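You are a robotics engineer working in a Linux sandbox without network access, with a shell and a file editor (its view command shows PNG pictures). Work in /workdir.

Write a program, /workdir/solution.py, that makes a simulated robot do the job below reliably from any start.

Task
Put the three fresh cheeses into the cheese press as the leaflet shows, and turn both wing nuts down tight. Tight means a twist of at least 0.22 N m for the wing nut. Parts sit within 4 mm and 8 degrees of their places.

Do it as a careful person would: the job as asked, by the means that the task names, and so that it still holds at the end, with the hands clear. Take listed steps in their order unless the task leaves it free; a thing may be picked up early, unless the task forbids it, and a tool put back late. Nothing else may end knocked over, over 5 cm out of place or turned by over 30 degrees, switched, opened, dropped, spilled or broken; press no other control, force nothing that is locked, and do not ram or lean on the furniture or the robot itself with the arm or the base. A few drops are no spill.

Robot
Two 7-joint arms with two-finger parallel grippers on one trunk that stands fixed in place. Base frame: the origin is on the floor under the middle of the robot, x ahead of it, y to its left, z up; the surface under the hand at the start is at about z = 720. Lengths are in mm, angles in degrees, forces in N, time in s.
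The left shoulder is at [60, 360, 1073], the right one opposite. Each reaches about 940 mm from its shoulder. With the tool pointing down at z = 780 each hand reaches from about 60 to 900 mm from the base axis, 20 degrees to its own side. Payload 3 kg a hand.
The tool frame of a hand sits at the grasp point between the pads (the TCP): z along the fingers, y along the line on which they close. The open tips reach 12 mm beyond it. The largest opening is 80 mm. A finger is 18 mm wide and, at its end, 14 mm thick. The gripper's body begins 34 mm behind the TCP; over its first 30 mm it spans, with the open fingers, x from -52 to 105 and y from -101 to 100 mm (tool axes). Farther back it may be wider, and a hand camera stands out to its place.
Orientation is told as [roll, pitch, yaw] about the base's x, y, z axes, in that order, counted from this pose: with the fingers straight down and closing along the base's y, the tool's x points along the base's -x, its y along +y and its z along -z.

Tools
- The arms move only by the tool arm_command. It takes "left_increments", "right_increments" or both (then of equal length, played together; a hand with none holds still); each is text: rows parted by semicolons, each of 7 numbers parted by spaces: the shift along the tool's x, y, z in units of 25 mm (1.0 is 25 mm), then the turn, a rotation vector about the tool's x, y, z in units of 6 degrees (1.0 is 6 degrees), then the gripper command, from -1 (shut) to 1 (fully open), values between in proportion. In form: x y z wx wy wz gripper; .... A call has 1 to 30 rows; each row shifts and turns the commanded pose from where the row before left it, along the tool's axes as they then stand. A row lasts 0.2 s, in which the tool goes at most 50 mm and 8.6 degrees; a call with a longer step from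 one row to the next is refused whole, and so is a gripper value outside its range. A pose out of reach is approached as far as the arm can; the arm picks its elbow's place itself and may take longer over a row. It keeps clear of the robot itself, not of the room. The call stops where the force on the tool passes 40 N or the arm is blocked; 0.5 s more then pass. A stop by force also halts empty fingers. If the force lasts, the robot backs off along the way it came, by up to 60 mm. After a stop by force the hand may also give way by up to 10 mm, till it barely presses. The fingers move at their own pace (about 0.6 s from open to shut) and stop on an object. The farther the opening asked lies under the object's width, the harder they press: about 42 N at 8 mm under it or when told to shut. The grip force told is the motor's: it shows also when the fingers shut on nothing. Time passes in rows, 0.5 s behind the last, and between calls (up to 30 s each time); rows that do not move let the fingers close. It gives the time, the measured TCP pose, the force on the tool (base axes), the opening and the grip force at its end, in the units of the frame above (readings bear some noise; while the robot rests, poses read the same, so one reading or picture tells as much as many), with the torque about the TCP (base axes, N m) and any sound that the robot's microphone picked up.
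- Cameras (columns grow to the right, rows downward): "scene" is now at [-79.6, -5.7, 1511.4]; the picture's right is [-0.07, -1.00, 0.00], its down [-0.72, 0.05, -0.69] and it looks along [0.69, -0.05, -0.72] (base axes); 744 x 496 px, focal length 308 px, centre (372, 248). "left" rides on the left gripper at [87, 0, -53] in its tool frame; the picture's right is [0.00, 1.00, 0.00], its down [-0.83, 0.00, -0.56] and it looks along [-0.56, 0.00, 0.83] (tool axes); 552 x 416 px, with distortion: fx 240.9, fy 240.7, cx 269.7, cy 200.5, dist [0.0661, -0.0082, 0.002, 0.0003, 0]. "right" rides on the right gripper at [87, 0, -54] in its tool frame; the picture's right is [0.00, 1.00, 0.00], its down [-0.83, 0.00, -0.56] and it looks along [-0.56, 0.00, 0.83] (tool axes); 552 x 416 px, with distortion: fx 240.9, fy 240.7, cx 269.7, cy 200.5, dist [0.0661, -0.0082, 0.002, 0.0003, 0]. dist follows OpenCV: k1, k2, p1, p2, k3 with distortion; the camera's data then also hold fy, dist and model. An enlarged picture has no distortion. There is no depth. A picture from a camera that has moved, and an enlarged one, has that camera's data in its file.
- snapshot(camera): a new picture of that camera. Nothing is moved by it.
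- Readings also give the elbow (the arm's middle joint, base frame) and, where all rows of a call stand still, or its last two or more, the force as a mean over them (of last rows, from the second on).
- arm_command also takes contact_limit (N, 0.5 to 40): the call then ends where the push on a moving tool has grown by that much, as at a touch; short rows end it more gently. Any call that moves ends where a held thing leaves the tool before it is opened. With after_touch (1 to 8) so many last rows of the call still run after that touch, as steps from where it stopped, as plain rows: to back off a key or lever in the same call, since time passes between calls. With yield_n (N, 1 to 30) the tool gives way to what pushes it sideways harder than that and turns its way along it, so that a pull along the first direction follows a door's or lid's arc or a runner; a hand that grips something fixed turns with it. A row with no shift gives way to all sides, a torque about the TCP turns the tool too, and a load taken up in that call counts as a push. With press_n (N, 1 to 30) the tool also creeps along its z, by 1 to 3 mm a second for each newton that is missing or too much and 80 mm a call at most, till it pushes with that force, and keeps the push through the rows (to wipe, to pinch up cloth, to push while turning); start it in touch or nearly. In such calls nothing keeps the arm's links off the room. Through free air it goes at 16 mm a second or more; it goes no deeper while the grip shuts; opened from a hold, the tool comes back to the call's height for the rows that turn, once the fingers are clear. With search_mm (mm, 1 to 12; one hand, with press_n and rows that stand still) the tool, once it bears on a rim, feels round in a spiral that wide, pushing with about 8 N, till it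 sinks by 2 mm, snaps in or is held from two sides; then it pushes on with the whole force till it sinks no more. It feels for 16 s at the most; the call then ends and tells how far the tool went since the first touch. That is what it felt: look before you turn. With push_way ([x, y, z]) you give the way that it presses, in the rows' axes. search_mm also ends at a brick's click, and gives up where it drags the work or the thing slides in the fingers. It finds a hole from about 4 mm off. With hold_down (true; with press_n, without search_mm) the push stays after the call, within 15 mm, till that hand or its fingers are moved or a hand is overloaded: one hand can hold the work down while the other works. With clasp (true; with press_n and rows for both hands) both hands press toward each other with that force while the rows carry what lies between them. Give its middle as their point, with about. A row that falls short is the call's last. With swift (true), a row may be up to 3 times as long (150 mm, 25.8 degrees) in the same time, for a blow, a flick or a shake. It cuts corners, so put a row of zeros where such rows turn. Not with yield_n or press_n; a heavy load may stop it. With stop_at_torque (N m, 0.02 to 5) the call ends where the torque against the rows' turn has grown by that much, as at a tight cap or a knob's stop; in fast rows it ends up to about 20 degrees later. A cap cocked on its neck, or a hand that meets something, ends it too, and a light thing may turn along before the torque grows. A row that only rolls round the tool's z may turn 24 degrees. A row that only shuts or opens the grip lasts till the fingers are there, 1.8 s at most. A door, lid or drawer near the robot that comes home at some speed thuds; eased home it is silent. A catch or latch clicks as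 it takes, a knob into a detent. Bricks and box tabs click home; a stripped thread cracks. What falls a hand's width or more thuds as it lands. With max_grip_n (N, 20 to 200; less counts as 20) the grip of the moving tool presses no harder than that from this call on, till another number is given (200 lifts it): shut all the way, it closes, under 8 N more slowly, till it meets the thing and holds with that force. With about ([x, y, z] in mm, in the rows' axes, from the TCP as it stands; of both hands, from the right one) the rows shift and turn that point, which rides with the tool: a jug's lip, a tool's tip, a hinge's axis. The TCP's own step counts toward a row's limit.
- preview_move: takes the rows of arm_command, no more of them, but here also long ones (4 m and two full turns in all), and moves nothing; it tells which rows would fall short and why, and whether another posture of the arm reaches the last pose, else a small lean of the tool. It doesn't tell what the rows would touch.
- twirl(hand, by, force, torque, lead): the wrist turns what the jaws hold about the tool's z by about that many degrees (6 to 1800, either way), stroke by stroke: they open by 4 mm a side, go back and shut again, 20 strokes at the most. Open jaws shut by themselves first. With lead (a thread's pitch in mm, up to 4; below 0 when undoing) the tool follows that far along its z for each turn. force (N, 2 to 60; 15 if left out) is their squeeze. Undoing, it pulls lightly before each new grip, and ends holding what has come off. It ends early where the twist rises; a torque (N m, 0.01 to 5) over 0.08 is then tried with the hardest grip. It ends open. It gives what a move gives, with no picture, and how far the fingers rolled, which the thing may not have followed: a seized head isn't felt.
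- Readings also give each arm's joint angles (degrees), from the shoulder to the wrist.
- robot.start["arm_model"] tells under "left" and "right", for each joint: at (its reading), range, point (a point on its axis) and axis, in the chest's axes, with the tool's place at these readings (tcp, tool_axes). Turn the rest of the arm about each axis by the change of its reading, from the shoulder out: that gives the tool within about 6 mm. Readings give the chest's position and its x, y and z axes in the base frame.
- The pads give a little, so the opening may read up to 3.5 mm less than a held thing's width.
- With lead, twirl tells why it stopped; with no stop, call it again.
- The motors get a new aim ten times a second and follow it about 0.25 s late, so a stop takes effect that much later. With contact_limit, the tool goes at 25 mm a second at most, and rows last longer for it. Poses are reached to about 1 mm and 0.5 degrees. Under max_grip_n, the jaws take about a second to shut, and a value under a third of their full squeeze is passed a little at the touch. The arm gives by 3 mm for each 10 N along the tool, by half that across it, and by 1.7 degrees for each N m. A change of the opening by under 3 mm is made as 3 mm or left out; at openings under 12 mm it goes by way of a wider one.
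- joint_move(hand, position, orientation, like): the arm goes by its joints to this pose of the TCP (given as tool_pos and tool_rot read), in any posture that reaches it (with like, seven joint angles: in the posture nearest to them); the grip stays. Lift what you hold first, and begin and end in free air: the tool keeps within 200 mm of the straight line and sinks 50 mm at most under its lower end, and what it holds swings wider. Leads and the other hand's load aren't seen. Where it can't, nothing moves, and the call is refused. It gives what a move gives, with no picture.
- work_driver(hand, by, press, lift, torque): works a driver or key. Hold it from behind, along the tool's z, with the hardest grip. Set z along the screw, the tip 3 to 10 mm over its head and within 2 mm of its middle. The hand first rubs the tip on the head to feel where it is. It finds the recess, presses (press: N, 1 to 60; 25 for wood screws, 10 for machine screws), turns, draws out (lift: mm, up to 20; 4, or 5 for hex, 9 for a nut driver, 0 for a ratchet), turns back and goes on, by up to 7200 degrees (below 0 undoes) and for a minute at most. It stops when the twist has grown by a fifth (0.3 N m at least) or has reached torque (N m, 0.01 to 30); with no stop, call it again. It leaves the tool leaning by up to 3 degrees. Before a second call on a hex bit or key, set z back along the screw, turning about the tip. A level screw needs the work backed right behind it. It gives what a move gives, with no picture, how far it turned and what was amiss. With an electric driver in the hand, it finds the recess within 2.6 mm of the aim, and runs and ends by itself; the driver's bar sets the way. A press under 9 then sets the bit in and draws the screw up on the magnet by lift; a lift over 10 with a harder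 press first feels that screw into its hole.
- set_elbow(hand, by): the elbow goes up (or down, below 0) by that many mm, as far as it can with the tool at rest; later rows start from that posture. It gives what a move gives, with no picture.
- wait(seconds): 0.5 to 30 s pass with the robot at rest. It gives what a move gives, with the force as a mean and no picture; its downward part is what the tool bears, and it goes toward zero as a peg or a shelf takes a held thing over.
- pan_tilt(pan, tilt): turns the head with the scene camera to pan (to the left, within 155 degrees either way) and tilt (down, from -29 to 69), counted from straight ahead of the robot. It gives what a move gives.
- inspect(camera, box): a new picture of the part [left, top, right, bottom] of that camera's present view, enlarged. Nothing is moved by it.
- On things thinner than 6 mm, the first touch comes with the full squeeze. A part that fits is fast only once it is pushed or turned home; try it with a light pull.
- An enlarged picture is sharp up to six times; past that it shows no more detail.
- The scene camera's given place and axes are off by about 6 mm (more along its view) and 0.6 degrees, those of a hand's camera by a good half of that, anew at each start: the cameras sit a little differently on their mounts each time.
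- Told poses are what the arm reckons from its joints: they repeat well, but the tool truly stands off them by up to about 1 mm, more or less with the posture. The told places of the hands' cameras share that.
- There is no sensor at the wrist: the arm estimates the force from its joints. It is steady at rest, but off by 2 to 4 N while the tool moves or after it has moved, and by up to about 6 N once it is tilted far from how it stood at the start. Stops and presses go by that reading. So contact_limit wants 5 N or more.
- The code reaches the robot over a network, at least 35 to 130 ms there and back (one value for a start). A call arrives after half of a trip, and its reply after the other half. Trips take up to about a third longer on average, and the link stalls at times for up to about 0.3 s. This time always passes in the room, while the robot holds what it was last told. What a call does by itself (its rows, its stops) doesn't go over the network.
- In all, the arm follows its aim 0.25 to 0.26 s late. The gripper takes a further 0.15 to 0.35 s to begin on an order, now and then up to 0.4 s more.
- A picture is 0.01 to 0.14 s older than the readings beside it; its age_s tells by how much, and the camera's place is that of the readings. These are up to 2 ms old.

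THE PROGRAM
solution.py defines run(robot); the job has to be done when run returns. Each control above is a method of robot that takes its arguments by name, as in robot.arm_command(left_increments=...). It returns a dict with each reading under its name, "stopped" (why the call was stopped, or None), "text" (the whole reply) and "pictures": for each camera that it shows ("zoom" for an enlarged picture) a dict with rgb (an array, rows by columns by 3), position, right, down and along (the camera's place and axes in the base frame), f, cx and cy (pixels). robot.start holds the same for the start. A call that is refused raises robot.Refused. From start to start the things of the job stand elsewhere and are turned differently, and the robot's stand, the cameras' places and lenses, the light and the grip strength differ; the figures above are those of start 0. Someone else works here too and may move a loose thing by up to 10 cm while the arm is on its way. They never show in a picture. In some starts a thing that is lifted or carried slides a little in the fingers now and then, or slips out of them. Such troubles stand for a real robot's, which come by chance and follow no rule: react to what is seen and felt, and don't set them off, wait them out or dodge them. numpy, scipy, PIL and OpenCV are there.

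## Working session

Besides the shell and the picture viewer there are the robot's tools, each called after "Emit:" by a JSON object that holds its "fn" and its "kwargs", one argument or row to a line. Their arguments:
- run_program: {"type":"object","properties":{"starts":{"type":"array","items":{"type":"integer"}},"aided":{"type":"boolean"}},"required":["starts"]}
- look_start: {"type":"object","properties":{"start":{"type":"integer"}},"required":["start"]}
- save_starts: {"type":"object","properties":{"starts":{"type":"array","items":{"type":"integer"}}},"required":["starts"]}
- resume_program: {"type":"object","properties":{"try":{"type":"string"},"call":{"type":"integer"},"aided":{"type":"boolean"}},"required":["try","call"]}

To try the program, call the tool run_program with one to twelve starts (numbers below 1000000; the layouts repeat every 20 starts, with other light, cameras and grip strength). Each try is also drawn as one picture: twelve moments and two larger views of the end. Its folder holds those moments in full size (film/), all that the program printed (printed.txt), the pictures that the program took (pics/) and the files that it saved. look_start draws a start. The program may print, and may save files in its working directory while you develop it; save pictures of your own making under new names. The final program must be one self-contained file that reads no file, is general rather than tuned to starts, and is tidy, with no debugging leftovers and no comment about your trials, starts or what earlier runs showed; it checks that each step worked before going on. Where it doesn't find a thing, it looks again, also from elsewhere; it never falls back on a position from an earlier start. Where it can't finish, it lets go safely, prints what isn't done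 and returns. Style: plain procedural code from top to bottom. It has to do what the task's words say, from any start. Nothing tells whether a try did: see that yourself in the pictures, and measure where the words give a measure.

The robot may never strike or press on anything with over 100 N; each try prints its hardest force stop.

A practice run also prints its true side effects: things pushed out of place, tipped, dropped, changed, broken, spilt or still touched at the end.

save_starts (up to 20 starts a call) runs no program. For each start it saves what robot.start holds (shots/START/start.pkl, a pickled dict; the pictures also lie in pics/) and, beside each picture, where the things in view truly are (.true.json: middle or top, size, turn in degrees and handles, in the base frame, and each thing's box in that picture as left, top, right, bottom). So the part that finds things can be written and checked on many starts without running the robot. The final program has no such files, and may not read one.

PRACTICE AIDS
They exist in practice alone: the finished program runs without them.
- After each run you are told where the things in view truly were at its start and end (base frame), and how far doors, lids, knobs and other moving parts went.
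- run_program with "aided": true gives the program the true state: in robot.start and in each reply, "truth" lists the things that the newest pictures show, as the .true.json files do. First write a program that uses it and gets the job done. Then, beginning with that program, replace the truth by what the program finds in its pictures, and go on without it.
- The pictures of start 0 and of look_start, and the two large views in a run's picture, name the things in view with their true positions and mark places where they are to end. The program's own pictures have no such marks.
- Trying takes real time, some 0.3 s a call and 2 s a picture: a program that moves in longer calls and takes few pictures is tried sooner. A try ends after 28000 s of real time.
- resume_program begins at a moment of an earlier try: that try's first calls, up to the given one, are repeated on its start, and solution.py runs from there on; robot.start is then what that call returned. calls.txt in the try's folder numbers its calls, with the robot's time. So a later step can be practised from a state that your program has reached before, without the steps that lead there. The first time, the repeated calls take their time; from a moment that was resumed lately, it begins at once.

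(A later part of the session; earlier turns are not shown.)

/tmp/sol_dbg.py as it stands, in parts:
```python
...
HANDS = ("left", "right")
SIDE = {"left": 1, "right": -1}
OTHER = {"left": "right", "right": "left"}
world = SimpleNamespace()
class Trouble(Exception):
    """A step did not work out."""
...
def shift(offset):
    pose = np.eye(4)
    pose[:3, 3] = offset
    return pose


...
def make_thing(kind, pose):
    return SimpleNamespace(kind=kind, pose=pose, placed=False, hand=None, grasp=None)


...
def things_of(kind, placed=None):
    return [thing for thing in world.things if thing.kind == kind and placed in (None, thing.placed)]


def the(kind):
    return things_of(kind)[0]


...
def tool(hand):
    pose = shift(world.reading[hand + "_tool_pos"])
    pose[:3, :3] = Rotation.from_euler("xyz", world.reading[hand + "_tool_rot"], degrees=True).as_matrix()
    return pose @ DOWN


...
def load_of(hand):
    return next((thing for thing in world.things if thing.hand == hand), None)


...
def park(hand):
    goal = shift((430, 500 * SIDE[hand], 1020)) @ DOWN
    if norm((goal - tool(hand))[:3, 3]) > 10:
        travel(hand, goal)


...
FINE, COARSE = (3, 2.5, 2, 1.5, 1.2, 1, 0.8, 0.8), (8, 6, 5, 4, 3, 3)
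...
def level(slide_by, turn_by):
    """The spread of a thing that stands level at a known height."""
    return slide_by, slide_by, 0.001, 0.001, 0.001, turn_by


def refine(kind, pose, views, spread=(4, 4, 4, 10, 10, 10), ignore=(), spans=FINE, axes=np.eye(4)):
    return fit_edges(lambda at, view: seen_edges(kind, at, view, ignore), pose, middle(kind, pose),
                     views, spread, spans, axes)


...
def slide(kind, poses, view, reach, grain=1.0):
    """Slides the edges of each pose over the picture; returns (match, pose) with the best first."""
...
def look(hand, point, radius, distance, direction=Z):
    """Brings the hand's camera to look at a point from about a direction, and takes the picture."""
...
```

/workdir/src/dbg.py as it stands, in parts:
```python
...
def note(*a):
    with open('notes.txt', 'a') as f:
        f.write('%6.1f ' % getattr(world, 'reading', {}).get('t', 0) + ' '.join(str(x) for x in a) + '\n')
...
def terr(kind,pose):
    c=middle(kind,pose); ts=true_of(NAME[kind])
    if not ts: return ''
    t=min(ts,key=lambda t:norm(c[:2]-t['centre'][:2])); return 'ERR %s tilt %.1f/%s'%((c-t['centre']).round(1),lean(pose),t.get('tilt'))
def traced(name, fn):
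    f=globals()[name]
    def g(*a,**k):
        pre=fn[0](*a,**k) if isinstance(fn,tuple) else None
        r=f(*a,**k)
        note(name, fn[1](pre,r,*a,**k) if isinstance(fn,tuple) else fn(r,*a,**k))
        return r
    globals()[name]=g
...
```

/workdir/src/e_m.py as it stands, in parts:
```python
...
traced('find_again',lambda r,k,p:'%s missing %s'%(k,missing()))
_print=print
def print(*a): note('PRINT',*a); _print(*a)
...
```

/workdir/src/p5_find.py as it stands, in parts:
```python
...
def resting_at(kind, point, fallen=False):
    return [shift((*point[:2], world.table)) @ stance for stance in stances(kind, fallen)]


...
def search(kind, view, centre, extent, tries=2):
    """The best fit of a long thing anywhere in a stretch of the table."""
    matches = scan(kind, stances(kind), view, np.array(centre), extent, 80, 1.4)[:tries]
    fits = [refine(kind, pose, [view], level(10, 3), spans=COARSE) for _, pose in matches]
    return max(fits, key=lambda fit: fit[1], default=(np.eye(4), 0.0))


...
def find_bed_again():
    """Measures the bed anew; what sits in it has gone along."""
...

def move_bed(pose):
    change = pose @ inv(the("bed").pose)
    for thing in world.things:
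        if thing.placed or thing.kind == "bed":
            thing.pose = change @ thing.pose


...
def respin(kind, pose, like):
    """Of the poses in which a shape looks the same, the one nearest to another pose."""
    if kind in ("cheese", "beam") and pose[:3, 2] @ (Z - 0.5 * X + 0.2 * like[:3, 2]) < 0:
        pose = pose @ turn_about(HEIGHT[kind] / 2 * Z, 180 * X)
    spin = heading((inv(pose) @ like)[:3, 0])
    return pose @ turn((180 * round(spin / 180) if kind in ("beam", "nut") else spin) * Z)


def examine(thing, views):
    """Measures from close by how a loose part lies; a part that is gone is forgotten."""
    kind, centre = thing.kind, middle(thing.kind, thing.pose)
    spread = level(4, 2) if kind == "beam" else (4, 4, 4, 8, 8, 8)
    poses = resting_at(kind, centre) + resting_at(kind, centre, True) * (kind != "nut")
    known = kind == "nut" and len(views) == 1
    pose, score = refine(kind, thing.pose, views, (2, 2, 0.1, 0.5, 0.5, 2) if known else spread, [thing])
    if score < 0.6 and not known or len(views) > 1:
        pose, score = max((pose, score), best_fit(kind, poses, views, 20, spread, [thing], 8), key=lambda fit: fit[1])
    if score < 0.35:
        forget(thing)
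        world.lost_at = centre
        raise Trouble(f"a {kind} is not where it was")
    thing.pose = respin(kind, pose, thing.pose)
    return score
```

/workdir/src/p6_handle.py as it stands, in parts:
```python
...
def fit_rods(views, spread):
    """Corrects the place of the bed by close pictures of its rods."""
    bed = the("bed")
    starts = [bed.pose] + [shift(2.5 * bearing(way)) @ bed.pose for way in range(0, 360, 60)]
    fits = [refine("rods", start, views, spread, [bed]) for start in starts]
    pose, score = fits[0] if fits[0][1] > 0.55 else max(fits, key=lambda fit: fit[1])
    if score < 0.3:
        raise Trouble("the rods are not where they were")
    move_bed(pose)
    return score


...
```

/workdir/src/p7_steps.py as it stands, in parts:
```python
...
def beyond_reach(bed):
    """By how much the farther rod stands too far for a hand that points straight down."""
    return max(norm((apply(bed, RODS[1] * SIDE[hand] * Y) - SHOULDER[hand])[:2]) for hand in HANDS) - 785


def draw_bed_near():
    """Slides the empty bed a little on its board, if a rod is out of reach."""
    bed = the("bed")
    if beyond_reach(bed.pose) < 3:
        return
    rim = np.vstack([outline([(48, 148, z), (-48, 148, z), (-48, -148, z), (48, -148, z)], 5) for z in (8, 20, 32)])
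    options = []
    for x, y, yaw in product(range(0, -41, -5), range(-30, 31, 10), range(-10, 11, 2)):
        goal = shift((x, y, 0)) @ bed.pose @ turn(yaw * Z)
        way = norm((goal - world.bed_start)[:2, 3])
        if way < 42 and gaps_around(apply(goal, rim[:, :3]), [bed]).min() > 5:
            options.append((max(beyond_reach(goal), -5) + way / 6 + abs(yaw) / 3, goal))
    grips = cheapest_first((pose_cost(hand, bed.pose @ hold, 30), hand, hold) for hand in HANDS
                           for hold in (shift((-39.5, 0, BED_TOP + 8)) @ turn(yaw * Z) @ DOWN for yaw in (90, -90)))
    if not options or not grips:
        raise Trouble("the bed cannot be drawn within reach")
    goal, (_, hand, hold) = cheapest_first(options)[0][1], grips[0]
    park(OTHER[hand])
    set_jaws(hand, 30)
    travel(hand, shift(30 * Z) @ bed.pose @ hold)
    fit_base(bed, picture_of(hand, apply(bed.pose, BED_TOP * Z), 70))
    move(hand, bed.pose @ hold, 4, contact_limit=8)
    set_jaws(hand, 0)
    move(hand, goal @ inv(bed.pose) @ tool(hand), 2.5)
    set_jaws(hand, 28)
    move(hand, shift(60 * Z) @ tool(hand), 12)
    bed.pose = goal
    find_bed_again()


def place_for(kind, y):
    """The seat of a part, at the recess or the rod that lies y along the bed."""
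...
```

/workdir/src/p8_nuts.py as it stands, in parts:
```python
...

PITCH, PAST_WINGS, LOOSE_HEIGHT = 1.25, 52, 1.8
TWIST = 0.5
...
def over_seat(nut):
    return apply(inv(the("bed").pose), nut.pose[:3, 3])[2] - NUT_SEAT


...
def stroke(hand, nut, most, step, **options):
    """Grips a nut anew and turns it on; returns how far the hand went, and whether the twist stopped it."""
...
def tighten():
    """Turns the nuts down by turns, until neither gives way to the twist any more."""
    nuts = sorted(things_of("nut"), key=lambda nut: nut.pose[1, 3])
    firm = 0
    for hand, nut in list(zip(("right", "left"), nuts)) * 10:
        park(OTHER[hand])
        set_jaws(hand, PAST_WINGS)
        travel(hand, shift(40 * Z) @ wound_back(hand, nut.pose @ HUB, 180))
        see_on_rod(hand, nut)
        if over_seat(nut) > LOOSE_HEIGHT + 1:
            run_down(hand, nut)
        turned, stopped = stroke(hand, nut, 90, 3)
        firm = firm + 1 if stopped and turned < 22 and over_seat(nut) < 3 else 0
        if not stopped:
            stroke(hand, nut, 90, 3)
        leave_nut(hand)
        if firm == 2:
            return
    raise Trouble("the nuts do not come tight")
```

```bash
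cd /workdir; python3 - <<'E'
def sub(f,a,b):
    s=open('src/'+f).read(); assert s.count(a)==1,(f,a,s.count(a)); open('src/'+f,'w').write(s.replace(a,b))
sub('p8_nuts.py','1.25, 52, 1.8','1.25, 52, 1.2')
sub('p8_nuts.py','''        turned, stopped = stroke(hand, nut, 90, 3)
        firm = firm + 1 if stopped and turned < 22 and over_seat(nut) < 3 else 0
        if not stopped:
            stroke(hand, nut, 90, 3)
''','''        turned, stopped = stroke(hand, nut, 120, 4)
        firm = firm + 1 if stopped and turned < 24 and over_seat(nut) < 3 else 0
        if not stopped:
            stroke(hand, nut, 120, 4)
''')
sub('p6_handle.py','''    move_bed(pose)
    return score
''','''    move_bed(shift((bed.pose - pose)[2, 3] * Z) @ pose)
    return score
''')
sub('p5_find.py','''def move_bed(pose):''','''def find_beam(point):
    """Looks from both sides for the beam, however it lies around a point."""
    spot, views, fits = np.array([*point[:2], world.table + 30]), [], []
    for hand in HANDS:
        park(OTHER[hand])
        views.append(look(hand, spot, 260, 380, np.array([-0.4, 0.3 * SIDE[hand], 1])))
    for view, height in product(views, (-20, 0, 35, 90)):
        poses = [shift(height * Z) @ pose for pose in resting_at("beam", spot, True)]
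        for _, pose in slide("beam", poses, view, 150, 1.4)[:4]:
            pose, _ = refine("beam", pose, views, (10, 10, 10, 6, 6, 3), spans=COARSE)
            fits.append(refine("beam", pose, views))
    pose, score = max(fits, key=lambda fit: fit[1])
    if score < 0.35:
        raise Trouble("the beam is not in sight")
    world.things.append(make_thing("beam", respin("beam", pose, pose)))
    return score


def move_bed(pose):''')
sub('p9_main.py','''        find_bed_again()
''','''        find_bed_again()
        if not things_of("beam"):
            find_beam(world.lost_at)
''')
sub('p5_find.py','''    spread = level(4, 2) if kind == "beam" else (4, 4, 4, 8, 8, 8)
''','''    spread = (4, 4, 0.5, 0.5, 0.5, 2) if kind == "beam" else (4, 4, 4, 8, 8, 8)
''')
sub('p7_steps.py','max(beyond_reach(goal), -5)','max(beyond_reach(goal), -10)')
sub('e_m.py','''_print=print''','''traced('find_beam',lambda r,p:'%.2f %s'%(r,terr('beam',the('beam').pose)))
_follow=follow
def follow(hand,path,**k):
    n=len(path); a=tool(hand)[:3,3]; r=_follow(hand,path,**k)
    if r and 'left the tool' in r: note('  SLIP',hand,load_of(hand) and load_of(hand).kind,'rows',n,'from',a.round(),'at',tool(hand)[:3,3].round(),'to',path[-1][:3,3].round(),'F',world.reading[hand+'_finger_force'],world.reading['text'][-150:].replace('\\n',' ') if 'thud' in world.reading['text'] else '')
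    e=world.reading[hand+'_elbow']
    if e[2]<950: note('  LOW ELBOW',hand,e,tool(hand)[:3,3].round())
    return r
_print=print''')
E
./mk.sh dbg.py e_m.py
cat > dev/sum.py <<'E'
import sys,glob,re
for d in sorted(glob.glob('/workdir/runs/%s*'%sys.argv[1]),key=lambda d:int(d.split('start')[-1])):
    try: L=open(d+'/notes.txt').read().split('\n')
    except: continue
    print('==',d.split('/')[-1],L[-3][:60],L[-2][7:])
    low=0
    for l in L:
        if 'LOW ELBOW' in l:
            low+=1
            if low<3: print(l[:150])
            continue
        bad=False
        m=re.search(r'ERR \[([^\]]*)\]',l)
        if m:
            e=[float(x) for x in m.group(1).split()]
            if 'bed' in l or 'find_press' in l: e[2]+=56
            if max(abs(x) for x in e)>4: bad=True
        m=re.match(r'\s*[\d.]+ (examine \w+ #\d+|fit_load #\d+|fit_base \w+|fit_rods|see_on_rod) ([\d.]+)',l)
        if m and float(m.group(2))<0.5: bad=True
        if bad or 'PRINT' in l or 'SLIP' in l or 'False ERR' in l or 'catch_thread False' in l or 'find_beam' in l or 'find_again' in l or ('STOP' in l and not re.search('as much as was asked|torque grew|left the tool',l)) or "missing ['" in l: print(l[:190])
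E
```

```text
(no output)
```

Emit:
{"fn": "run_program", "kwargs": {
  "starts": [44,50,55,58,42,43,46,47],
  "aided": true
}}

```text
start 44: the program ran to its end; ended at 857 s after 581 calls; force stops 0; side effects: none; picture: runs/032_start44/film.png
truly, at the start (base frame, mm): press bed middle [820.0, -90.0, 802.0], turned -90.0 degrees; cheese mould middle [699.0, 136.0, 761.0], turned -179.0 degrees; fresh cheese middle [700.0, -286.0, 752.0], turned 36.0 degrees; wooden follower middle [638.0, 38.0, 746.0], turned -2.0 degrees; cheese mould middle [795.0, 159.0, 761.0], turned 125.0 degrees; fresh cheese middle [798.0, -530.0, 746.0], turned -32.0 degrees; wooden follower middle [901.0, 153.0, 747.0], turned -51.0 degrees; cheese mould middle [745.0, 359.0, 756.0], turned 12.0 degrees; fresh cheese middle [712.0, -369.0, 752.0], turned 22.0 degrees; wooden follower middle [832.0, 345.0, 748.0], turned 34.0 degrees; press beam middle [698.0, -90.0, 751.0], turned -90.0 degrees; wing nut middle [636.0, -504.0, 729.0], turned 95.0 degrees; wing nut middle [783.0, -363.0, 739.0], turned 16.0 degrees
truly, at the end (base frame, mm): press bed middle [796.0, -74.0, 802.0], turned -82.0 degrees; cheese mould middle [808.0, -151.0, 787.0], turned 121.0 degrees; fresh cheese middle [807.0, -149.0, 780.0], turned 90.0 degrees; wooden follower middle [807.0, -151.0, 821.0], turned 114.0 degrees; cheese mould middle [795.0, -73.0, 787.0], turned 145.0 degrees; wooden follower middle [795.0, -73.0, 821.0], turned -42.0 degrees; cheese mould middle [785.0, 4.0, 787.0], turned -71.0 degrees; fresh cheese middle [785.0, 3.0, 780.0], turned -40.0 degrees; wooden follower middle [784.0, 4.0, 821.0], turned -59.0 degrees; press beam middle [698.0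, -90.0, 751.0], turned -90.0 degrees; wing nut middle [636.0, -504.0, 729.0], turned 95.0 degrees; wing nut middle [780.0, -364.0, 739.0], turned 16.0 degrees; wrapped cheese middle [645.0, -770.0, 740.0], turned -94.0 degrees
put the right mould in: a mould is not where it was
put the middle mould in: the mould has slipped out of the left hand
put the left cheese in: the cheese has slipped out of the right hand
put the right follower in: the follower has slipped out of the right hand
put the beam on: no beam can be brought to its place
put the beam on: no beam can be brought to its place
put the beam on: no beam can be brought to its place
put the beam on: no beam can be brought to its place
put the beam on: no beam can be brought to its place
put the beam on: no beam can be brought to its place
Not done: put the beam on, start the right nut, start the left nut, tighten the nuts

start 50: the program ran to its end; ended at 694 s after 489 calls; force stops 0; side effects: none; picture: runs/032_start50/film.png
truly, at the start (base frame, mm): press bed middle [816.0, -109.0, 802.0], turned -92.0 degrees; cheese mould middle [779.0, 199.0, 761.0], turned 3.0 degrees; fresh cheese middle [754.0, -328.0, 752.0], turned -89.0 degrees; wooden follower middle [693.0, 200.0, 751.0], turned -7.0 degrees; cheese mould middle [910.0, 147.0, 756.0], turned 178.0 degrees; fresh cheese middle [745.0, -417.0, 752.0], turned -172.0 degrees; wooden follower middle [908.0, 293.0, 747.0], turned 21.0 degrees; cheese mould middle [721.0, 316.0, 761.0], turned 26.0 degrees; fresh cheese middle [665.0, -461.0, 752.0], turned 169.0 degrees; wooden follower middle [639.0, 122.0, 746.0], turned -4.0 degrees; press beam middle [694.0, -105.0, 751.0], turned -92.0 degrees; wing nut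 middle [674.0, -549.0, 729.0], turned -46.0 degrees; wing nut middle [849.0, -306.0, 739.0], turned -40.0 degrees; draining board middle [766.0, -107.0, 731.0], turned -92.0 degrees
truly, at the end (base frame, mm): press bed middle [792.0, -81.0, 802.0], turned -82.0 degrees; cheese mould middle [802.0, -158.0, 787.0], turned -41.0 degrees; fresh cheese middle [792.0, -82.0, 780.0], turned -62.0 degrees; wooden follower middle [782.0, -4.0, 821.0], turned -11.0 degrees; cheese mould middle [792.0, -81.0, 787.0], turned -134.0 degrees; wooden follower middle [792.0, -81.0, 821.0], turned 30.0 degrees; cheese mould middle [781.0, -4.0, 787.0], turned 17.0 degrees; wooden follower middle [802.0, -157.0, 821.0], turned 34.0 degrees; press beam middle [694.0, -105.0, 751.0], turned -92.0 degrees; wing nut middle [674.0, -549.0, 729.0], turned -46.0 degrees; wing nut middle [847.0, -305.0, 739.0], turned -40.0 degrees; wrapped cheese middle [645.0, -770.0, 740.0], turned -94.0 degrees
put the beam on: no beam can be brought to its place
put the beam on: no beam can be brought to its place
put the beam on: no beam can be brought to its place
put the beam on: no beam can be brought to its place
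put the beam on: no beam can be brought to its place
put the beam on: no beam can be brought to its place
Not done: put the beam on, start the right nut, start the left nut, tighten the nuts

start 55: the program ran to its end; ended at 1431 s after 958 calls; force stops 0; side effects: none; picture: runs/032_start55/film.png
truly, at the start (base frame, mm): press bed middle [778.0, 6.0, 802.0], turned -90.0 degrees; cheese mould middle [637.0, 212.0, 761.0], turned -66.0 degrees; fresh cheese middle [581.0, -208.0, 746.0], turned -84.0 degrees; wooden follower middle [778.0, 221.0, 751.0], turned -90.0 degrees; cheese mould middle [671.0, 329.0, 761.0], turned -145.0 degrees; fresh cheese middle [643.0, -290.0, 752.0], turned -156.0 degrees; wooden follower middle [818.0, 301.0, 751.0], turned -108.0 degrees; cheese mould middle [644.0, 457.0, 756.0], turned -116.0 degrees; fresh cheese middle [624.0, -407.0, 752.0], turned -50.0 degrees; wooden follower middle [779.0, 417.0, 751.0], turned -157.0 degrees; press beam middle [656.0, 6.0, 751.0], turned -90.0 degrees; wing nut middle [731.0, -373.0, 739.0], turned -126.0 degrees; wing nut middle [832.0, -202.0, 739.0], turned -53.0 degrees; draining board middle [728.0, 6.0, 731.0], turned -90.0 degrees
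truly, at the end (base frame, mm): press bed middle [777.0, 5.0, 802.0], turned -90.0 degrees; cheese mould middle [777.0, -71.0, 787.0], turned -125.0 degrees; wooden follower middle [779.0, 82.0, 821.0], turned -107.0 degrees; cheese mould middle [779.0, 5.0, 787.0], turned -150.0 degrees; wooden follower middle [780.0, 5.0, 821.0], turned -146.0 degrees; cheese mould middle [778.0, 83.0, 787.0], turned 145.0 degrees; wooden follower middle [778.0, -71.0, 821.0], turned -155.0 degrees; press beam middle [777.0, 5.0, 861.0], turned -91.0 degrees; wing nut middle [776.0, -123.0, 871.0], turned 122.0 degrees; wing nut middle [881.0, -180.0, 732.0], turned -86.0 degrees; wrapped cheese middle [595.0, -670.0, 740.0], turned -94.0 degrees; pasta box middle [690.0, -690.0, 750.0], turned -87.0 degrees
put the right mould in: a mould is not where it was
start the right nut: the right hand does not get to its place
start the right nut: the fingers have missed the nut
start the right nut: a nut cannot be stood on its foot
start the right nut: the nut has slipped out of the right hand
start the right nut: the nut has slipped out of the right hand
start the left nut: a nut cannot be stood on its foot
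start the left nut: a nut cannot be stood on its foot
start the left nut: a nut cannot be stood on its foot
start the left nut: a nut cannot be stood on its foot
start the left nut: a nut cannot be stood on its foot
start the left nut: a nut cannot be stood on its foot
Not done: start the left nut, tighten the nuts

start 58: the program ran to its end; ended at 591 s after 422 calls; force stops 0; side effects: none; picture: runs/032_start58/film.png
truly, at the start (base frame, mm): press bed middle [758.0, -147.0, 802.0], turned -90.0 degrees; cheese mould middle [844.0, 123.0, 756.0], turned 6.0 degrees; fresh cheese middle [701.0, -349.0, 752.0], turned 139.0 degrees; wooden follower middle [738.0, 47.0, 751.0], turned -113.0 degrees; cheese mould middle [655.0, 153.0, 761.0], turned -90.0 degrees; fresh cheese middle [568.0, -486.0, 743.0], turned -140.0 degrees; wooden follower middle [634.0, 58.0, 751.0], turned 119.0 degrees; cheese mould middle [575.0, 273.0, 756.0], turned -135.0 degrees; fresh cheese middle [734.0, -440.0, 750.0], turned -49.0 degrees; wooden follower middle [834.0, 303.0, 741.0], turned -179.0 degrees; press beam middle [636.0, -146.0, 751.0], turned -90.0 degrees; wing nut middle [678.0, -597.0, 729.0], turned 14.0 degrees; wing nut middle [828.0, -497.0, 729.0], turned 2.0 degrees; draining board middle [708.0, -147.0, 731.0], turned -90.0 degrees; cheese press leaflet middle [982.0, -367.0, 853.0], turned -96.0 degrees
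truly, at the end (base frame, mm): press bed middle [745.0, -140.0, 802.0], turned -89.0 degrees; cheese mould middle [745.0, -139.0, 787.0], turned -31.0 degrees; wooden follower middle [745.0, -63.0, 821.0], turned -138.0 degrees; cheese mould middle [746.0, -217.0, 787.0], turned -127.0 degrees; wooden follower middle [746.0, -218.0, 821.0], turned 91.0 degrees; cheese mould middle [744.0, -62.0, 787.0], turned 173.0 degrees; wooden follower middle [745.0, -139.0, 821.0], turned 136.0 degrees; press beam middle [636.0, -146.0, 751.0], turned -90.0 degrees; wing nut middle [678.0, -597.0, 729.0], turned 14.0 degrees; wing nut middle [829.0, -497.0, 729.0], turned 2.0 degrees
put the beam on: no beam can be brought to its place
put the beam on: no beam can be brought to its place
put the beam on: no beam can be brought to its place
put the beam on: no beam can be brought to its place
put the beam on: no beam can be brought to its place
put the beam on: no beam can be brought to its place
Not done: put the beam on, start the right nut, start the left nut, tighten the nuts

start 42: the program ran to its end; ended at 379 s after 256 calls; force stops 0; side effects: none; picture: runs/032_start42/film.png
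truly, at the start (base frame, mm): press bed middle [769.0, -72.0, 802.0], turned -88.0 degrees; cheese mould middle [669.0, 162.0, 761.0], turned 19.0 degrees; fresh cheese middle [629.0, -332.0, 752.0], turned -170.0 degrees; wooden follower middle [774.0, 121.0, 751.0], turned -3.0 degrees; cheese mould middle [840.0, 321.0, 757.0], turned 6.0 degrees; fresh cheese middle [722.0, -363.0, 752.0], turned -86.0 degrees; wooden follower middle [645.0, 378.0, 741.0], turned 26.0 degrees; cheese mould middle [671.0, 259.0, 761.0], turned 164.0 degrees; fresh cheese middle [797.0, -290.0, 750.0], turned 97.0 degrees; wooden follower middle [777.0, 242.0, 751.0], turned -14.0 degrees; press beam middle [647.0, -76.0, 751.0], turned -88.0 degrees; wing nut middle [822.0, -394.0, 739.0], turned 162.0 degrees; wing nut middle [825.0, -467.0, 739.0], turned -120.0 degrees; draining board middle [719.0, -74.0, 731.0], turned -88.0 degrees
truly, at the end (base frame, mm): press bed middle [769.0, -72.0, 802.0], turned -88.0 degrees; cheese mould middle [701.0, 203.0, 761.0], turned 17.0 degrees; fresh cheese middle [629.0, -332.0, 752.0], turned -170.0 degrees; wooden follower middle [774.0, 121.0, 751.0], turned -3.0 degrees; cheese mould middle [767.0, 5.0, 787.0], turned 45.0 degrees; fresh cheese middle [722.0, -363.0, 752.0], turned -86.0 degrees; wooden follower middle [645.0, 378.0, 741.0], turned 26.0 degrees; cheese mould middle [771.0, -150.0, 787.0], turned 156.0 degrees; fresh cheese middle [797.0, -290.0, 750.0], turned 97.0 degrees; wooden follower middle [777.0, 242.0, 751.0], turned -14.0 degrees; press beam middle [647.0, -76.0, 751.0], turned -88.0 degrees; wing nut middle [819.0, -393.0, 739.0], turned 163.0 degrees; wing nut middle [827.0, -464.0, 739.0],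 turned -120.0 degrees; wrapped cheese middle [595.0, -720.0, 740.0], turned -94.0 degrees; pasta box middle [690.0, -740.0, 750.0], turned -87.0 degrees
put the right mould in: the fingers have missed the mould
put the right mould in: a mould is not where it was
put the middle mould in: no mould can be brought to its place
put the middle mould in: no mould can be brought to its place
put the middle mould in: no mould can be brought to its place
put the middle mould in: no mould can be brought to its place
put the middle mould in: no mould can be brought to its place
put the middle mould in: no mould can be brought to its place
Not done: put the middle mould in, put the right cheese in, put the left cheese in, put the middle cheese in, put the right follower in, put the left follower in, put the middle follower in, put the beam on, start the right nut, start the left nut, tighten the nuts

start 43: the program ran to its end; ended at 803 s after 576 calls; force stops 0; side effects: none; picture: runs/032_start43/film.png
truly, at the start (base frame, mm): press bed middle [754.0, 44.0, 802.0], turned -90.0 degrees; cheese mould middle [680.0, 249.0, 761.0], turned 92.0 degrees; fresh cheese middle [583.0, -173.0, 747.0], turned -98.0 degrees; wooden follower middle [825.0, 262.0, 749.0], turned 115.0 degrees; cheese mould middle [648.0, 343.0, 761.0], turned -90.0 degrees; fresh cheese middle [719.0, -164.0, 750.0], turned -61.0 degrees; wooden follower middle [840.0, 364.0, 746.0], turned 159.0 degrees; cheese mould middle [574.0, 440.0, 757.0], turned 48.0 degrees; fresh cheese middle [654.0, -357.0, 752.0], turned 58.0 degrees; wooden follower middle [582.0, 246.0, 749.0], turned 84.0 degrees; press beam middle [632.0, 43.0, 751.0], turned -90.0 degrees; wing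 nut middle [802.0, -165.0, 739.0], turned 125.0 degrees; wing nut middle [832.0, -350.0, 729.0], turned -102.0 degrees; draining board middle [704.0, 43.0, 731.0], turned -90.0 degrees
truly, at the end (base frame, mm): press bed middle [754.0, 44.0, 802.0], turned -90.0 degrees; cheese mould middle [755.0, 43.0, 787.0], turned 96.0 degrees; wooden follower middle [756.0, 43.0, 821.0], turned 72.0 degrees; cheese mould middle [754.0, -35.0, 787.0], turned -45.0 degrees; fresh cheese middle [755.0, 43.0, 780.0], turned -79.0 degrees; wooden follower middle [755.0, 122.0, 821.0], turned -141.0 degrees; cheese mould middle [754.0, 122.0, 787.0], turned -62.0 degrees; wooden follower middle [755.0, -35.0, 821.0], turned 168.0 degrees; press beam middle [755.0, 45.0, 851.0], turned -90.0 degrees; wing nut middle [834.0, -128.0, 731.0], turned -89.0 degrees; wing nut middle [832.0, -350.0, 729.0], turned -102.0 degrees; wrapped cheese middle [595.0, -620.0, 740.0], turned -94.0 degrees; pasta box middle [690.0, -640.0, 750.0], turned -87.0 degrees
put the left cheese in: a cheese is not where it was
start the right nut: the fingers have missed the nut
start the right nut: a nut is not where it was
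start the right nut: no nut can be brought to its place
start the right nut: no nut can be brought to its place
start the right nut: no nut can be brought to its place
start the right nut: no nut can be brought to its place
Not done: start the right nut, start the left nut, tighten the nuts

start 46: the program ran to its end; ended at 1331 s after 903 calls; force stops 0; side effects: none; picture: runs/032_start46/film.png
truly, at the start (base frame, mm): press bed middle [772.0, 47.0, 802.0], turned -90.0 degrees; cheese mould middle [584.0, 151.0, 756.0], turned -1.0 degrees; fresh cheese middle [791.0, -292.0, 750.0], turned 109.0 degrees; wooden follower middle [756.0, 331.0, 751.0], turned -85.0 degrees; cheese mould middle [668.0, 347.0, 761.0], turned -90.0 degrees; fresh cheese middle [585.0, -195.0, 745.0], turned 141.0 degrees; wooden follower middle [851.0, 357.0, 747.0], turned 130.0 degrees; cheese mould middle [649.0, 468.0, 761.0], turned 114.0 degrees; fresh cheese middle [586.0, -330.0, 745.0], turned -2.0 degrees; wooden follower middle [780.0, 464.0, 751.0], turned 169.0 degrees; press beam middle [650.0, 47.0, 751.0], turned -90.0 degrees; wing nut middle [793.0, -396.0, 729.0], turned -26.0 degrees; wing nut middle [603.0, -267.0, 729.0], turned 125.0 degrees; draining board middle [722.0, 47.0, 731.0], turned -90.0 degrees
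truly, at the end (base frame, mm): press bed middle [773.0, 47.0, 802.0], turned -90.0 degrees; cheese mould middle [773.0, -31.0, 787.0], turned 89.0 degrees; wooden follower middle [772.0, -32.0, 821.0], turned -86.0 degrees; cheese mould middle [773.0, 125.0, 787.0], turned -175.0 degrees; wooden follower middle [775.0, 46.0, 821.0], turned 86.0 degrees; cheese mould middle [775.0, 46.0, 787.0], turned 99.0 degrees; wooden follower middle [774.0, 126.0, 821.0], turned -103.0 degrees; press beam middle [773.0, 47.0, 851.0], turned -90.0 degrees; wing nut middle [772.0, -81.0, 871.0], turned -55.0 degrees; wing nut middle [595.0, -267.0, 731.0], turned 85.0 degrees; wrapped cheese middle [595.0, -620.0, 740.0], turned -94.0 degrees; pasta box middle [690.0, -640.0, 750.0], turned -87.0 degrees
put the left follower in: the follower does not go down to its seat
start the right nut: the fingers have missed the nut
start the right nut: the fingers have missed the nut
start the right nut: the nut has slipped out of the left hand
start the left nut: the nut has slipped out of the right hand
start the left nut: no nut can be brought to its place
start the left nut: no nut can be brought to its place
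start the left nut: no nut can be brought to its place
start the left nut: no nut can be brought to its place
start the left nut: no nut can be brought to its place
Not done: start the left nut, tighten the nuts

start 47: the program ran to its end; ended at 591 s after 407 calls; force stops 0; side effects: none; picture: runs/032_start47/film.png
truly, at the start (base frame, mm): press bed middle [758.0, -12.0, 802.0], turned -97.0 degrees; cheese mould middle [641.0, 159.0, 761.0], turned -176.0 degrees; fresh cheese middle [587.0, -248.0, 746.0], turned 179.0 degrees; wooden follower middle [848.0, 266.0, 747.0], turned -82.0 degrees; cheese mould middle [591.0, 256.0, 758.0], turned -176.0 degrees; fresh cheese middle [811.0, -410.0, 750.0], turned 138.0 degrees; wooden follower middle [854.0, 383.0, 741.0], turned -86.0 degrees; cheese mould middle [681.0, 395.0, 756.0], turned -138.0 degrees; fresh cheese middle [709.0, -337.0, 752.0], turned -88.0 degrees; wooden follower middle [757.0, 193.0, 751.0], turned -133.0 degrees; press beam middle [643.0, -55.0, 751.0], turned -91.0 degrees; wing nut middle [712.0, -484.0, 731.0], turned 157.0 degrees; wing nut middle [718.0, -274.0, 738.0], turned 86.0 degrees; draining board middle [715.0, -55.0, 731.0], turned -91.0 degrees; cheese press leaflet middle [975.0, -118.0, 853.0], turned -96.0 degrees
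truly, at the end (base frame, mm): press bed middle [758.0, -12.0, 802.0], turned -97.0 degrees; cheese mould middle [749.0, -88.0, 787.0], turned 147.0 degrees; wooden follower middle [758.0, -11.0, 821.0], turned -134.0 degrees; cheese mould middle [759.0, -12.0, 787.0], turned 135.0 degrees; wooden follower middle [767.0, 65.0, 821.0], turned -33.0 degrees; cheese mould middle [767.0, 65.0, 787.0], turned 136.0 degrees; wooden follower middle [749.0, -89.0, 821.0], turned -138.0 degrees; press beam middle [643.0, -55.0, 751.0], turned -91.0 degrees; wing nut middle [712.0, -484.0, 731.0], turned 157.0 degrees; wing nut middle [718.0, -274.0, 738.0], turned 86.0 degrees; wrapped cheese middle [595.0, -720.0, 740.0], turned -94.0 degrees; pasta box middle [690.0, -740.0, 750.0], turned -87.0 degrees
put the beam on: no beam can be brought to its place
put the beam on: no beam can be brought to its place
put the beam on: no beam can be brought to its place
put the beam on: no beam can be brought to its place
put the beam on: no beam can be brought to its place
put the beam on: no beam can be brought to its place
Not done: put the beam on, start the right nut, start the left nut, tighten the nuts
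```

```bash
cd /workdir; python3 dev/sum.py 032
```

```text
== 032_start42  378.8 cpu 49 calls 256 pics 66 real 540
 123.2 PRINT put the right mould in: the fingers have missed the mould
 156.0 PRINT put the right mould in: a mould is not where it was
 188.2 find_again mould missing []
 260.6 PRINT put the middle mould in: no mould can be brought to its place
 285.9 PRINT put the middle mould in: no mould can be brought to its place
 308.1 PRINT put the middle mould in: no mould can be brought to its place
 330.2 PRINT put the middle mould in: no mould can be brought to its place
 352.4 PRINT put the middle mould in: no mould can be brought to its place
 374.7 PRINT put the middle mould in: no mould can be brought to its place
 378.8 PRINT Not done: put the middle mould in, put the right cheese in, put the left cheese in, put the middle cheese in, put the right follower in, put the left follower in, put the middle
== 032_start43  802.5 cpu 71 calls 576 pics 132 real 997
 276.6 PRINT put the left cheese in: a cheese is not where it was
 303.1 find_again cheese missing []
 561.0 fit_rods 0.46 d [ 0.4 -4.1 -0. ] [ 0. -0.  0.]
 564.5 fit_rods 0.40 d [-0.5  4.1 -0. ] [-0.  0. -0.]
 568.3 fit_rods 0.46 d [0.7 0.8 0. ] [ 0. -0.  0.]
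 622.6 PRINT start the right nut: the fingers have missed the nut
 656.4 PRINT start the right nut: a nut is not where it was
 683.9 find_again nut missing []
 694.5 PRINT start the right nut: no nut can be brought to its place
 728.8 PRINT start the right nut: no nut can be brought to its place
 763.0 PRINT start the right nut: no nut can be brought to its place
 797.2 PRINT start the right nut: no nut can be brought to its place
 802.5 PRINT Not done: start the right nut, start the left nut, tighten the nuts
== 032_start44  856.9 cpu 70 calls 581 pics 127 real 1077
 152.1 PRINT put the right mould in: a mould is not where it was
 188.4 find_again mould missing []
 302.1   SLIP left mould rows 19 from [795. 161. 831.] at [795.  85. 936.] to [796. -73. 823.] F 0.0  1.0]] head pan, tilt: [-6.4, 43.6] heard: thud stopped in row 9 (left hand): the held th
 302.1 PRINT put the middle mould in: the mould has slipped out of the left hand
 336.1 find_again mould missing []
 443.9   SLIP right cheese rows 16 from [ 712. -369.  820.] at [ 740. -225.  865.] to [783.   4. 865.] F 0.0 
 443.9 PRINT put the left cheese in: the cheese has slipped out of the right hand
 471.6 find_again cheese missing []
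 568.5   SLIP right follower rows 6 from [634.  37. 761.] at [634.  37. 810.] to [634.  37. 811.] F 0.1 
 568.5 PRINT put the right follower in: the follower has slipped out of the right hand
 601.9 find_again follower missing []
 689.5 fit_load #99 0.49 d [-0.8  2.5  0.4] [3.5 1.8 0. ] ERR [-0.6  1.3  0.7] tilt 4.1/0
 719.3 fit_base mould 0.34 d [-0.8  1.3  0. ] [0. 0. 0.] ERR [ 1.   0.8 -0. ] tilt 0.0/0
 733.7 PRINT put the beam on: no beam can be brought to its place
 761.3 PRINT put the beam on: no beam can be brought to its place
 784.2 PRINT put the beam on: no beam can be brought to its place
 807.2 PRINT put the beam on: no beam can be brought to its place
 830.2 PRINT put the beam on: no beam can be brought to its place
 853.0 PRINT put the beam on: no beam can be brought to its place
 856.9 PRINT Not done: put the beam on, start the right nut, start the left nut, tighten the nuts
== 032_start46 1330.5 cpu 109 calls 903 pics 183 real 1686
 416.8 fit_load #64 0.48 d [-0.2  2.6  8. ] [3.3 0.  0.1] ERR [-1.6  1.6  8. ] tilt 3.5/0
 430.3 fit_load #67 0.51 d [-0.   3.1  7.9] [ 4.1 -0.1  0. ] ERR [-1.9  1.6  8. ] tilt 4.0/0
 442.4 fit_load #70 0.46 d [-0.1  2.9  7.1] [ 6.5 -0.  -0. ] ERR [-1.7 -0.   6.9] tilt 6.6/0
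 444.8 PRINT put the left follower in: the follower does not go down to its seat
 663.1 PRINT start the right nut: the fingers have missed the nut
 721.3 PRINT start the right nut: the fingers have missed the nut
 834.3   SLIP left nut rows 27 from [550.   3. 784.] at [554.  -8. 785.] to [557. -18. 746.] F 0.1 
 834.3 PRINT start the right nut: the nut has slipped out of the left hand
 860.9 find_again nut missing []
 915.4 fit_load #135 0.33 d [-2.7 -0.2 -8.3] [-6.   3.3  4.4] ERR [ 4.8 -1.6 -6.4] tilt 86.3/89
 919.1 fit_load #136 0.35 d [-0.9 -4.   5.6] [-11.9   3.6  -6.6] ERR [ 4.1 -4.2 -0.5] tilt 87.0/88
 923.2 fit_load #137 0.41 d [-2.  -1.  -0.7] [ 1.   5.7 -5.1] ERR [ 2.3 -3.5 -0.4] tilt 84.4/83
1040.3   STOP arm_command stopped in row 1 (right hand): it sank and bears again, or is held from two sides; the commanded pose is now t
1170.3   SLIP right nut rows 6 from [ 605. -274.  744.] at [ 605. -275.  786.] to [ 605. -274.  794.] F 31.8 
1170.3 PRINT start the left nut: the nut has slipped out of the right hand
1195.5 find_again nut missing []
1203.5 PRINT start the left nut: no nut can be brought to its place
1232.7 PRINT start the left nut: no nut can be brought to its place
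1263.7 PRINT start the left nut: no nut can be brought to its place
1295.4 PRINT start the left nut: no nut can be brought to its place
1325.2 PRINT start the left nut: no nut can be brought to its place
1330.5 PRINT Not done: start the left nut, tighten the nuts
== 032_start47  590.9 cpu 58 calls 407 pics 91 real 753
 473.0 PRINT put the beam on: no beam can be brought to its place
 497.4 PRINT put the beam on: no beam can be brought to its place
 519.9 PRINT put the beam on: no beam can be brought to its place
 542.2 PRINT put the beam on: no beam can be brought to its place
 564.5 PRINT put the beam on: no beam can be brought to its place
 586.9 PRINT put the beam on: no beam can be brought to its place
 590.9 PRINT Not done: put the beam on, start the right nut, start the left nut, tighten the nuts
== 032_start50  694.0 cpu 60 calls 489 pics 104 real 940
 574.5 PRINT put the beam on: no beam can be brought to its place
 599.8 PRINT put the beam on: no beam can be brought to its place
 622.1 PRINT put the beam on: no beam can be brought to its place
 644.9 PRINT put the beam on: no beam can be brought to its place
 667.2 PRINT put the beam on: no beam can be brought to its place
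 690.0 PRINT put the beam on: no beam can be brought to its place
 694.0 PRINT Not done: put the beam on, start the right nut, start the left nut, tighten the nuts
== 032_start55 1431.1 cpu 129 calls 958 pics 197 real 1993
 107.3 examine mould #23 0.54 d [-10.4  -5.4  -8.2] [-2.6 10.1 -0.3] ERR [-7.9 -4.1 -8.1] tilt 10.6/0
 123.6 examine mould #24 0.40 d [18.5 10.6 -0.4] [19.2 15.9  2.7] ERR [-33.2   6.8  -3.5] tilt 24.8/0
 129.4 PRINT put the right mould in: a mould is not where it was
 159.5 find_again mould missing []
 420.1 fit_load #65 0.45 d [ -0.2   0.3 -11.4] [ 0.5  0.3 -0. ] ERR [ -1.3   0.1 -10.9] tilt 0.8/0
 565.6 fit_load #89 0.61 d [ 0.4  2.6 -1.4] [2.7 0.2 0.5] ERR [-0.5 -0.6  7.4] tilt 2.8/0
 568.9 fit_load #91 0.64 d [ 0.4  0.1 -1.3] [ 1.  -0.8  0.1] ERR [0.7 0.2 5. ] tilt 1.0/2
 652.2 PRINT start the right nut: the right hand does not get to its place
 713.8 PRINT start the right nut: the fingers have missed the nut
 746.8 examine nut #118 0.39 d [11.2 12.2  4.9] [51.9  3.1 82. ] ERR [-24.8 -11.2   4.7] tilt 136.1/66
 746.8 PRINT start the right nut: a nut cannot be stood on its foot
 806.8   SLIP right nut rows 30 from [ 726. -368.  798.] at [583. -43. 845.] to [563.   5. 753.] F 0.0 
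 806.8 PRINT start the right nut: the nut has slipped out of the right hand
 832.6 find_again nut missing []
 921.8   SLIP right nut rows 6 from [562.  22. 739.] at [561.  22. 788.] to [562.  22. 789.] F 29.3 
 921.8 PRINT start the right nut: the nut has slipped out of the right hand
 953.7 find_again nut missing []
1122.9   STOP arm_command stopped in row 1 (right hand): it sank and bears again, or is held from two sides; the commanded pose is now t
1239.5 PRINT start the left nut: a nut cannot be stood on its foot
1277.5 PRINT start the left nut: a nut cannot be stood on its foot
1315.0 PRINT start the left nut: a nut cannot be stood on its foot
1352.1 PRINT start the left nut: a nut cannot be stood on its foot
1388.1 PRINT start the left nut: a nut cannot be stood on its foot
1424.7 PRINT start the left nut: a nut cannot be stood on its foot
1431.1 PRINT Not done: start the left nut, tighten the nuts
== 032_start58  590.6 cpu 57 calls 422 pics 95 real 751
 105.7 fit_base bed 0.47 d [-0.2  1.2  0. ] [ 0.  0. -0.] ERR [  0.6   1.7 -56. ] tilt 0.0/0
 475.1 PRINT put the beam on: no beam can be brought to its place
 500.4 PRINT put the beam on: no beam can be brought to its place
 522.2 PRINT put the beam on: no beam can be brought to its place
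 544.0 PRINT put the beam on: no beam can be brought to its place
 565.8 PRINT put the beam on: no beam can be brought to its place
 587.2 PRINT put the beam on: no beam can be brought to its place
 590.6 PRINT Not done: put the beam on, start the right nut, start the left nut, tighten the nuts
```

```bash
cd /workdir; cat dev/lib.py | head -60; cat dev/see.py; ls runs/032_start44 | grep -v "put_in_[mcf]"; grep -A12 "SAVE put_in_beam" runs/032_start44/notes.txt | head -14 | cut -c1-170
```

```text
import glob,pickle,sys
for _f in sorted(glob.glob('/workdir/src/p[0-9]*.py')): exec(compile(open(_f).read(),_f,'exec'))
np.set_printoptions(precision=2,suppress=True,linewidth=200)
world.things=[]; world.table=720.; world.middle=shift((770,0,720))
def rundir(r):
    return sorted(glob.glob(f'/workdir/runs/{r}*'))[0]
def load(r): return pickle.load(open(rundir(r)+'/log.pkl','rb'))
def rgb(p): return cv2.imdecode(p['png'],1)
def toview(p):
    v=make_view(dict(p,rgb=rgb(p)),p['pose']); v.hands=p['hands']; return v
def gain(im): return np.clip(im*(240/np.percentile(im,99.5)),0,255).astype(np.uint8)
def draw(im,v,kind,pose,col=(255,0,255),ignore=()):
    e=facing_edges(kind,pose,v)
    for q in project(v,apply(pose,e[:,:3])):
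        if np.abs(q).max()<2000: cv2.circle(im,tuple(int(z) for z in np.round(q*16)),18,col,-1,cv2.LINE_AA,4)
def mont(ims,cols,out='/workdir/a.png',size=(400,300),labels=None):
    o=[cv2.resize(im,size,interpolation=cv2.INTER_AREA) for im in ims]
    for im,l in zip(o,labels or []): cv2.putText(im,str(l),(4,16),0,.5,(255,255,0),1,cv2.LINE_AA)
    while len(o)%cols: o.append(np.zeros_like(o[0]))
    cv2.imwrite(out,np.vstack([np.hstack(o[i:i+cols]) for i in range(0,len(o),cols)])[:,:,::-1])
def fmt(T): return '%s ax %s yaw %.1f' % (T[:3, 3].round(1), T[:3, 2].round(3), heading(T[:3, 0]))
def state(r,tag):
    d=pickle.load(open(rundir(r)+'/'+tag+'.pkl','rb')); vars(world).update(d)
# see.py run "indices" cols [width] [overlay]
from lib import *
L=load(sys.argv[1]); n=len(L); idx=list(eval(sys.argv[2])); w=int(sys.argv[4]) if len(sys.argv)>4 else 400
ims=[]
for i in idx:
    im=gain(rgb(L[i]))
    if len(sys.argv)>5:
        v=toview(L[i])
        for k,pose,pl,h in L[min(i+1,n-1)]['things'] if sys.argv[5]=='n' else L[i]['things']: draw(im,v,k,pose)
    ims.append(im)
mont(ims,int(sys.argv[3]),size=(w,w*3//4),labels=['%d %s %.0f'%(i,L[i]['camera'][0],L[i]['t']) for i in idx])
calls.txt
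draw_bed_near__63.pkl
film
film.png
log.pkl
notes.txt
pics
printed.txt
put_in_beam_500.pkl
put_in_beam_516.pkl
put_in_beam_532.pkl
put_in_beam_548.pkl
put_in_beam_564.pkl
put_in_beam_580.pkl
recover__192.pkl
recover__293.pkl
recover__384.pkl
recover__500.pkl
recover__516.pkl
recover__532.pkl
recover__548.pkl
recover__564.pkl
recover__89.pkl
solution.py
 733.7 SAVE put_in_beam_500 call 500
 733.7 real 959
 733.7 choose ['beam'] none
 733.7 choose ['beam slanted'] none
 733.7 PRINT put the beam on: no beam can be brought to its place
 733.7 SAVE recover__500 call 500
 733.7 real 959
 761.3 find_bed_again d [-0.8 -0.4 -0. ] [-0.  -0.   0.2] ERR [ -0.8  -0.5 -56. ] tilt 0.0/0 beyond -5
 761.3 SAVE put_in_beam_516 call 516
 761.3 real 987
 761.3 choose ['beam'] none
 761.3 choose ['beam slanted'] none
 761.3 PRINT put the beam on: no beam can be brought to its place
 761.3 SAVE recover__516 call 516
```

```bash
cd /workdir; awk '$1>540 && $1<760' runs/032_start55/notes.txt | grep -v "SAVE\|real" | cut -c1-180
```

```text
 544.0 choose ['beam slanted'] right beam at [656.   6. 742.] hold [ -2. -47.  14.] 16 w 34 sw -0,-16 roll 16 cpu 75
 550.3 examine beam #86 0.71 d [ 0.7 -0.1  0.4] [-0.1  0.2  0.2] ERR [ 0.4 -0.2  0.4] tilt 0.2/0
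 560.5 grip 34.4 38.2
 562.3 fit_load #87 0.78 d [-0.  -0.1 -0.7] [-0.4 -0.6 -0.1] ERR [ 1.2  0.  -0.5] tilt 0.8/0
 565.6 fit_load #89 0.61 d [ 0.4  2.6 -1.4] [2.7 0.2 0.5] ERR [-0.5 -0.6  7.4] tilt 2.8/0
 568.9 fit_load #91 0.64 d [ 0.4  0.1 -1.3] [ 1.  -0.8  0.1] ERR [0.7 0.2 5. ] tilt 1.0/2
 572.1 fit_load #93 0.66 d [ 0.4 -0.6 -1.6] [-0.7 -0.8  0.1] ERR [1.  0.3 3.2] tilt 1.3/2
 575.6 line_up sw -3,-14 roll 6
 577.4   STOP arm_command stopped in row 5 (right hand): the force on the tool changed by as much as was asked; the commanded pose now l
 586.9 choose ['beam'] left beam at [569.  85. 720.] hold [ 0. 47. 14.] 180 w 32 sw 0,0 roll -21 cpu 76
 593.1 examine beam #95 0.70 d [-2.5 -0.1  0.8] [-0.   0.   0.2] ERR [-0.9 -0.1  0.8] tilt 0.0/0
 603.6 grip 31.6 38.5
 605.3 fit_load #96 0.77 d [-0.8  0.1  0.1] [0.2 0.4 0.7] ERR [-0.7 -0.   0.7] tilt 0.5/0
 608.6 fit_rods 0.86 d [-1.5  1.1  0. ] [-0.   0.  -0.1]
 611.5 fit_load #100 0.74 d [-0.6 -0.2 -0.1] [-0.5 -0.2 -0.2] ERR [-1.5 -0.9  0.8] tilt 0.4/0
 611.5 fit_rods 0.77 d [-0.3  0.1  0. ] [ 0. -0.  0.]
 614.9 line_up sw 0,-0 roll -22
 619.1 fit_load #102 0.64 d [-0.4  0.1 -1.1] [ 0.9 -0.1 -0.3] ERR [-1.6 -0.3 -0.4] tilt 0.6/0
 623.5 sits_right True ERR [-1.3  0.2  0. ] tilt 0.0/0
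 641.5 examine nut #105 0.80 d [-0.1 -0.2  0.2] [-2.5  1.7 -2.2] ERR [ 0.5 -1.   0.3] tilt 90.3/90
 641.5 choose ['nut tips'] none
 641.5 choose ['nut tips', 'nut ends'] right nut at [ 841. -196.  739.] hold [10. 10. 12.] 84 w 22 sw -12,-17 roll 72 cpu 79
 652.2 PRINT start the right nut: the right hand does not get to its place
 677.2 find_bed_again d [ 2.2 -0.3 -0. ] [-0.  -0.   0.2] ERR [ -0.1  -0.1 -56. ] tilt 0.0/0 beyond -29
 692.8 examine nut #111 0.74 d [0.3 0.9 0.5] [ 0.6 -0.1  0.1] ERR [ 0.9 -0.1  0.7] tilt 90.8/90
 692.8 choose ['nut tips'] right nut at [ 842. -195.  740.] hold [ 1.  4. 19.] 67 w 40 sw 14,-19 roll -20 cpu 82
 699.5 examine nut #113 0.78 d [-0.3 -1.2 -0.1] [-0.4  0.3  0.2] ERR [ 0.6 -1.3  0.6] tilt 90.3/90
 707.1   STOP arm_command stopped in row 11 (right hand): the force on the tool changed by as much as was asked; the commanded pose now 
 713.8 PRINT start the right nut: the fingers have missed the nut
 736.0 find_bed_again d [ 1.2  0.1 -0. ] [-0.  -0.   0.1] ERR [  1.1   0.1 -56. ] tilt 0.0/0 beyond -27
 746.8 examine nut #118 0.39 d [11.2 12.2  4.9] [51.9  3.1 82. ] ERR [-24.8 -11.2   4.7] tilt 136.1/66
 746.8 choose ['nut tips'] none
 746.8 choose ['nut tips', 'nut ends'] none
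 746.8 PRINT start the right nut: a nut cannot be stood on its foot
```

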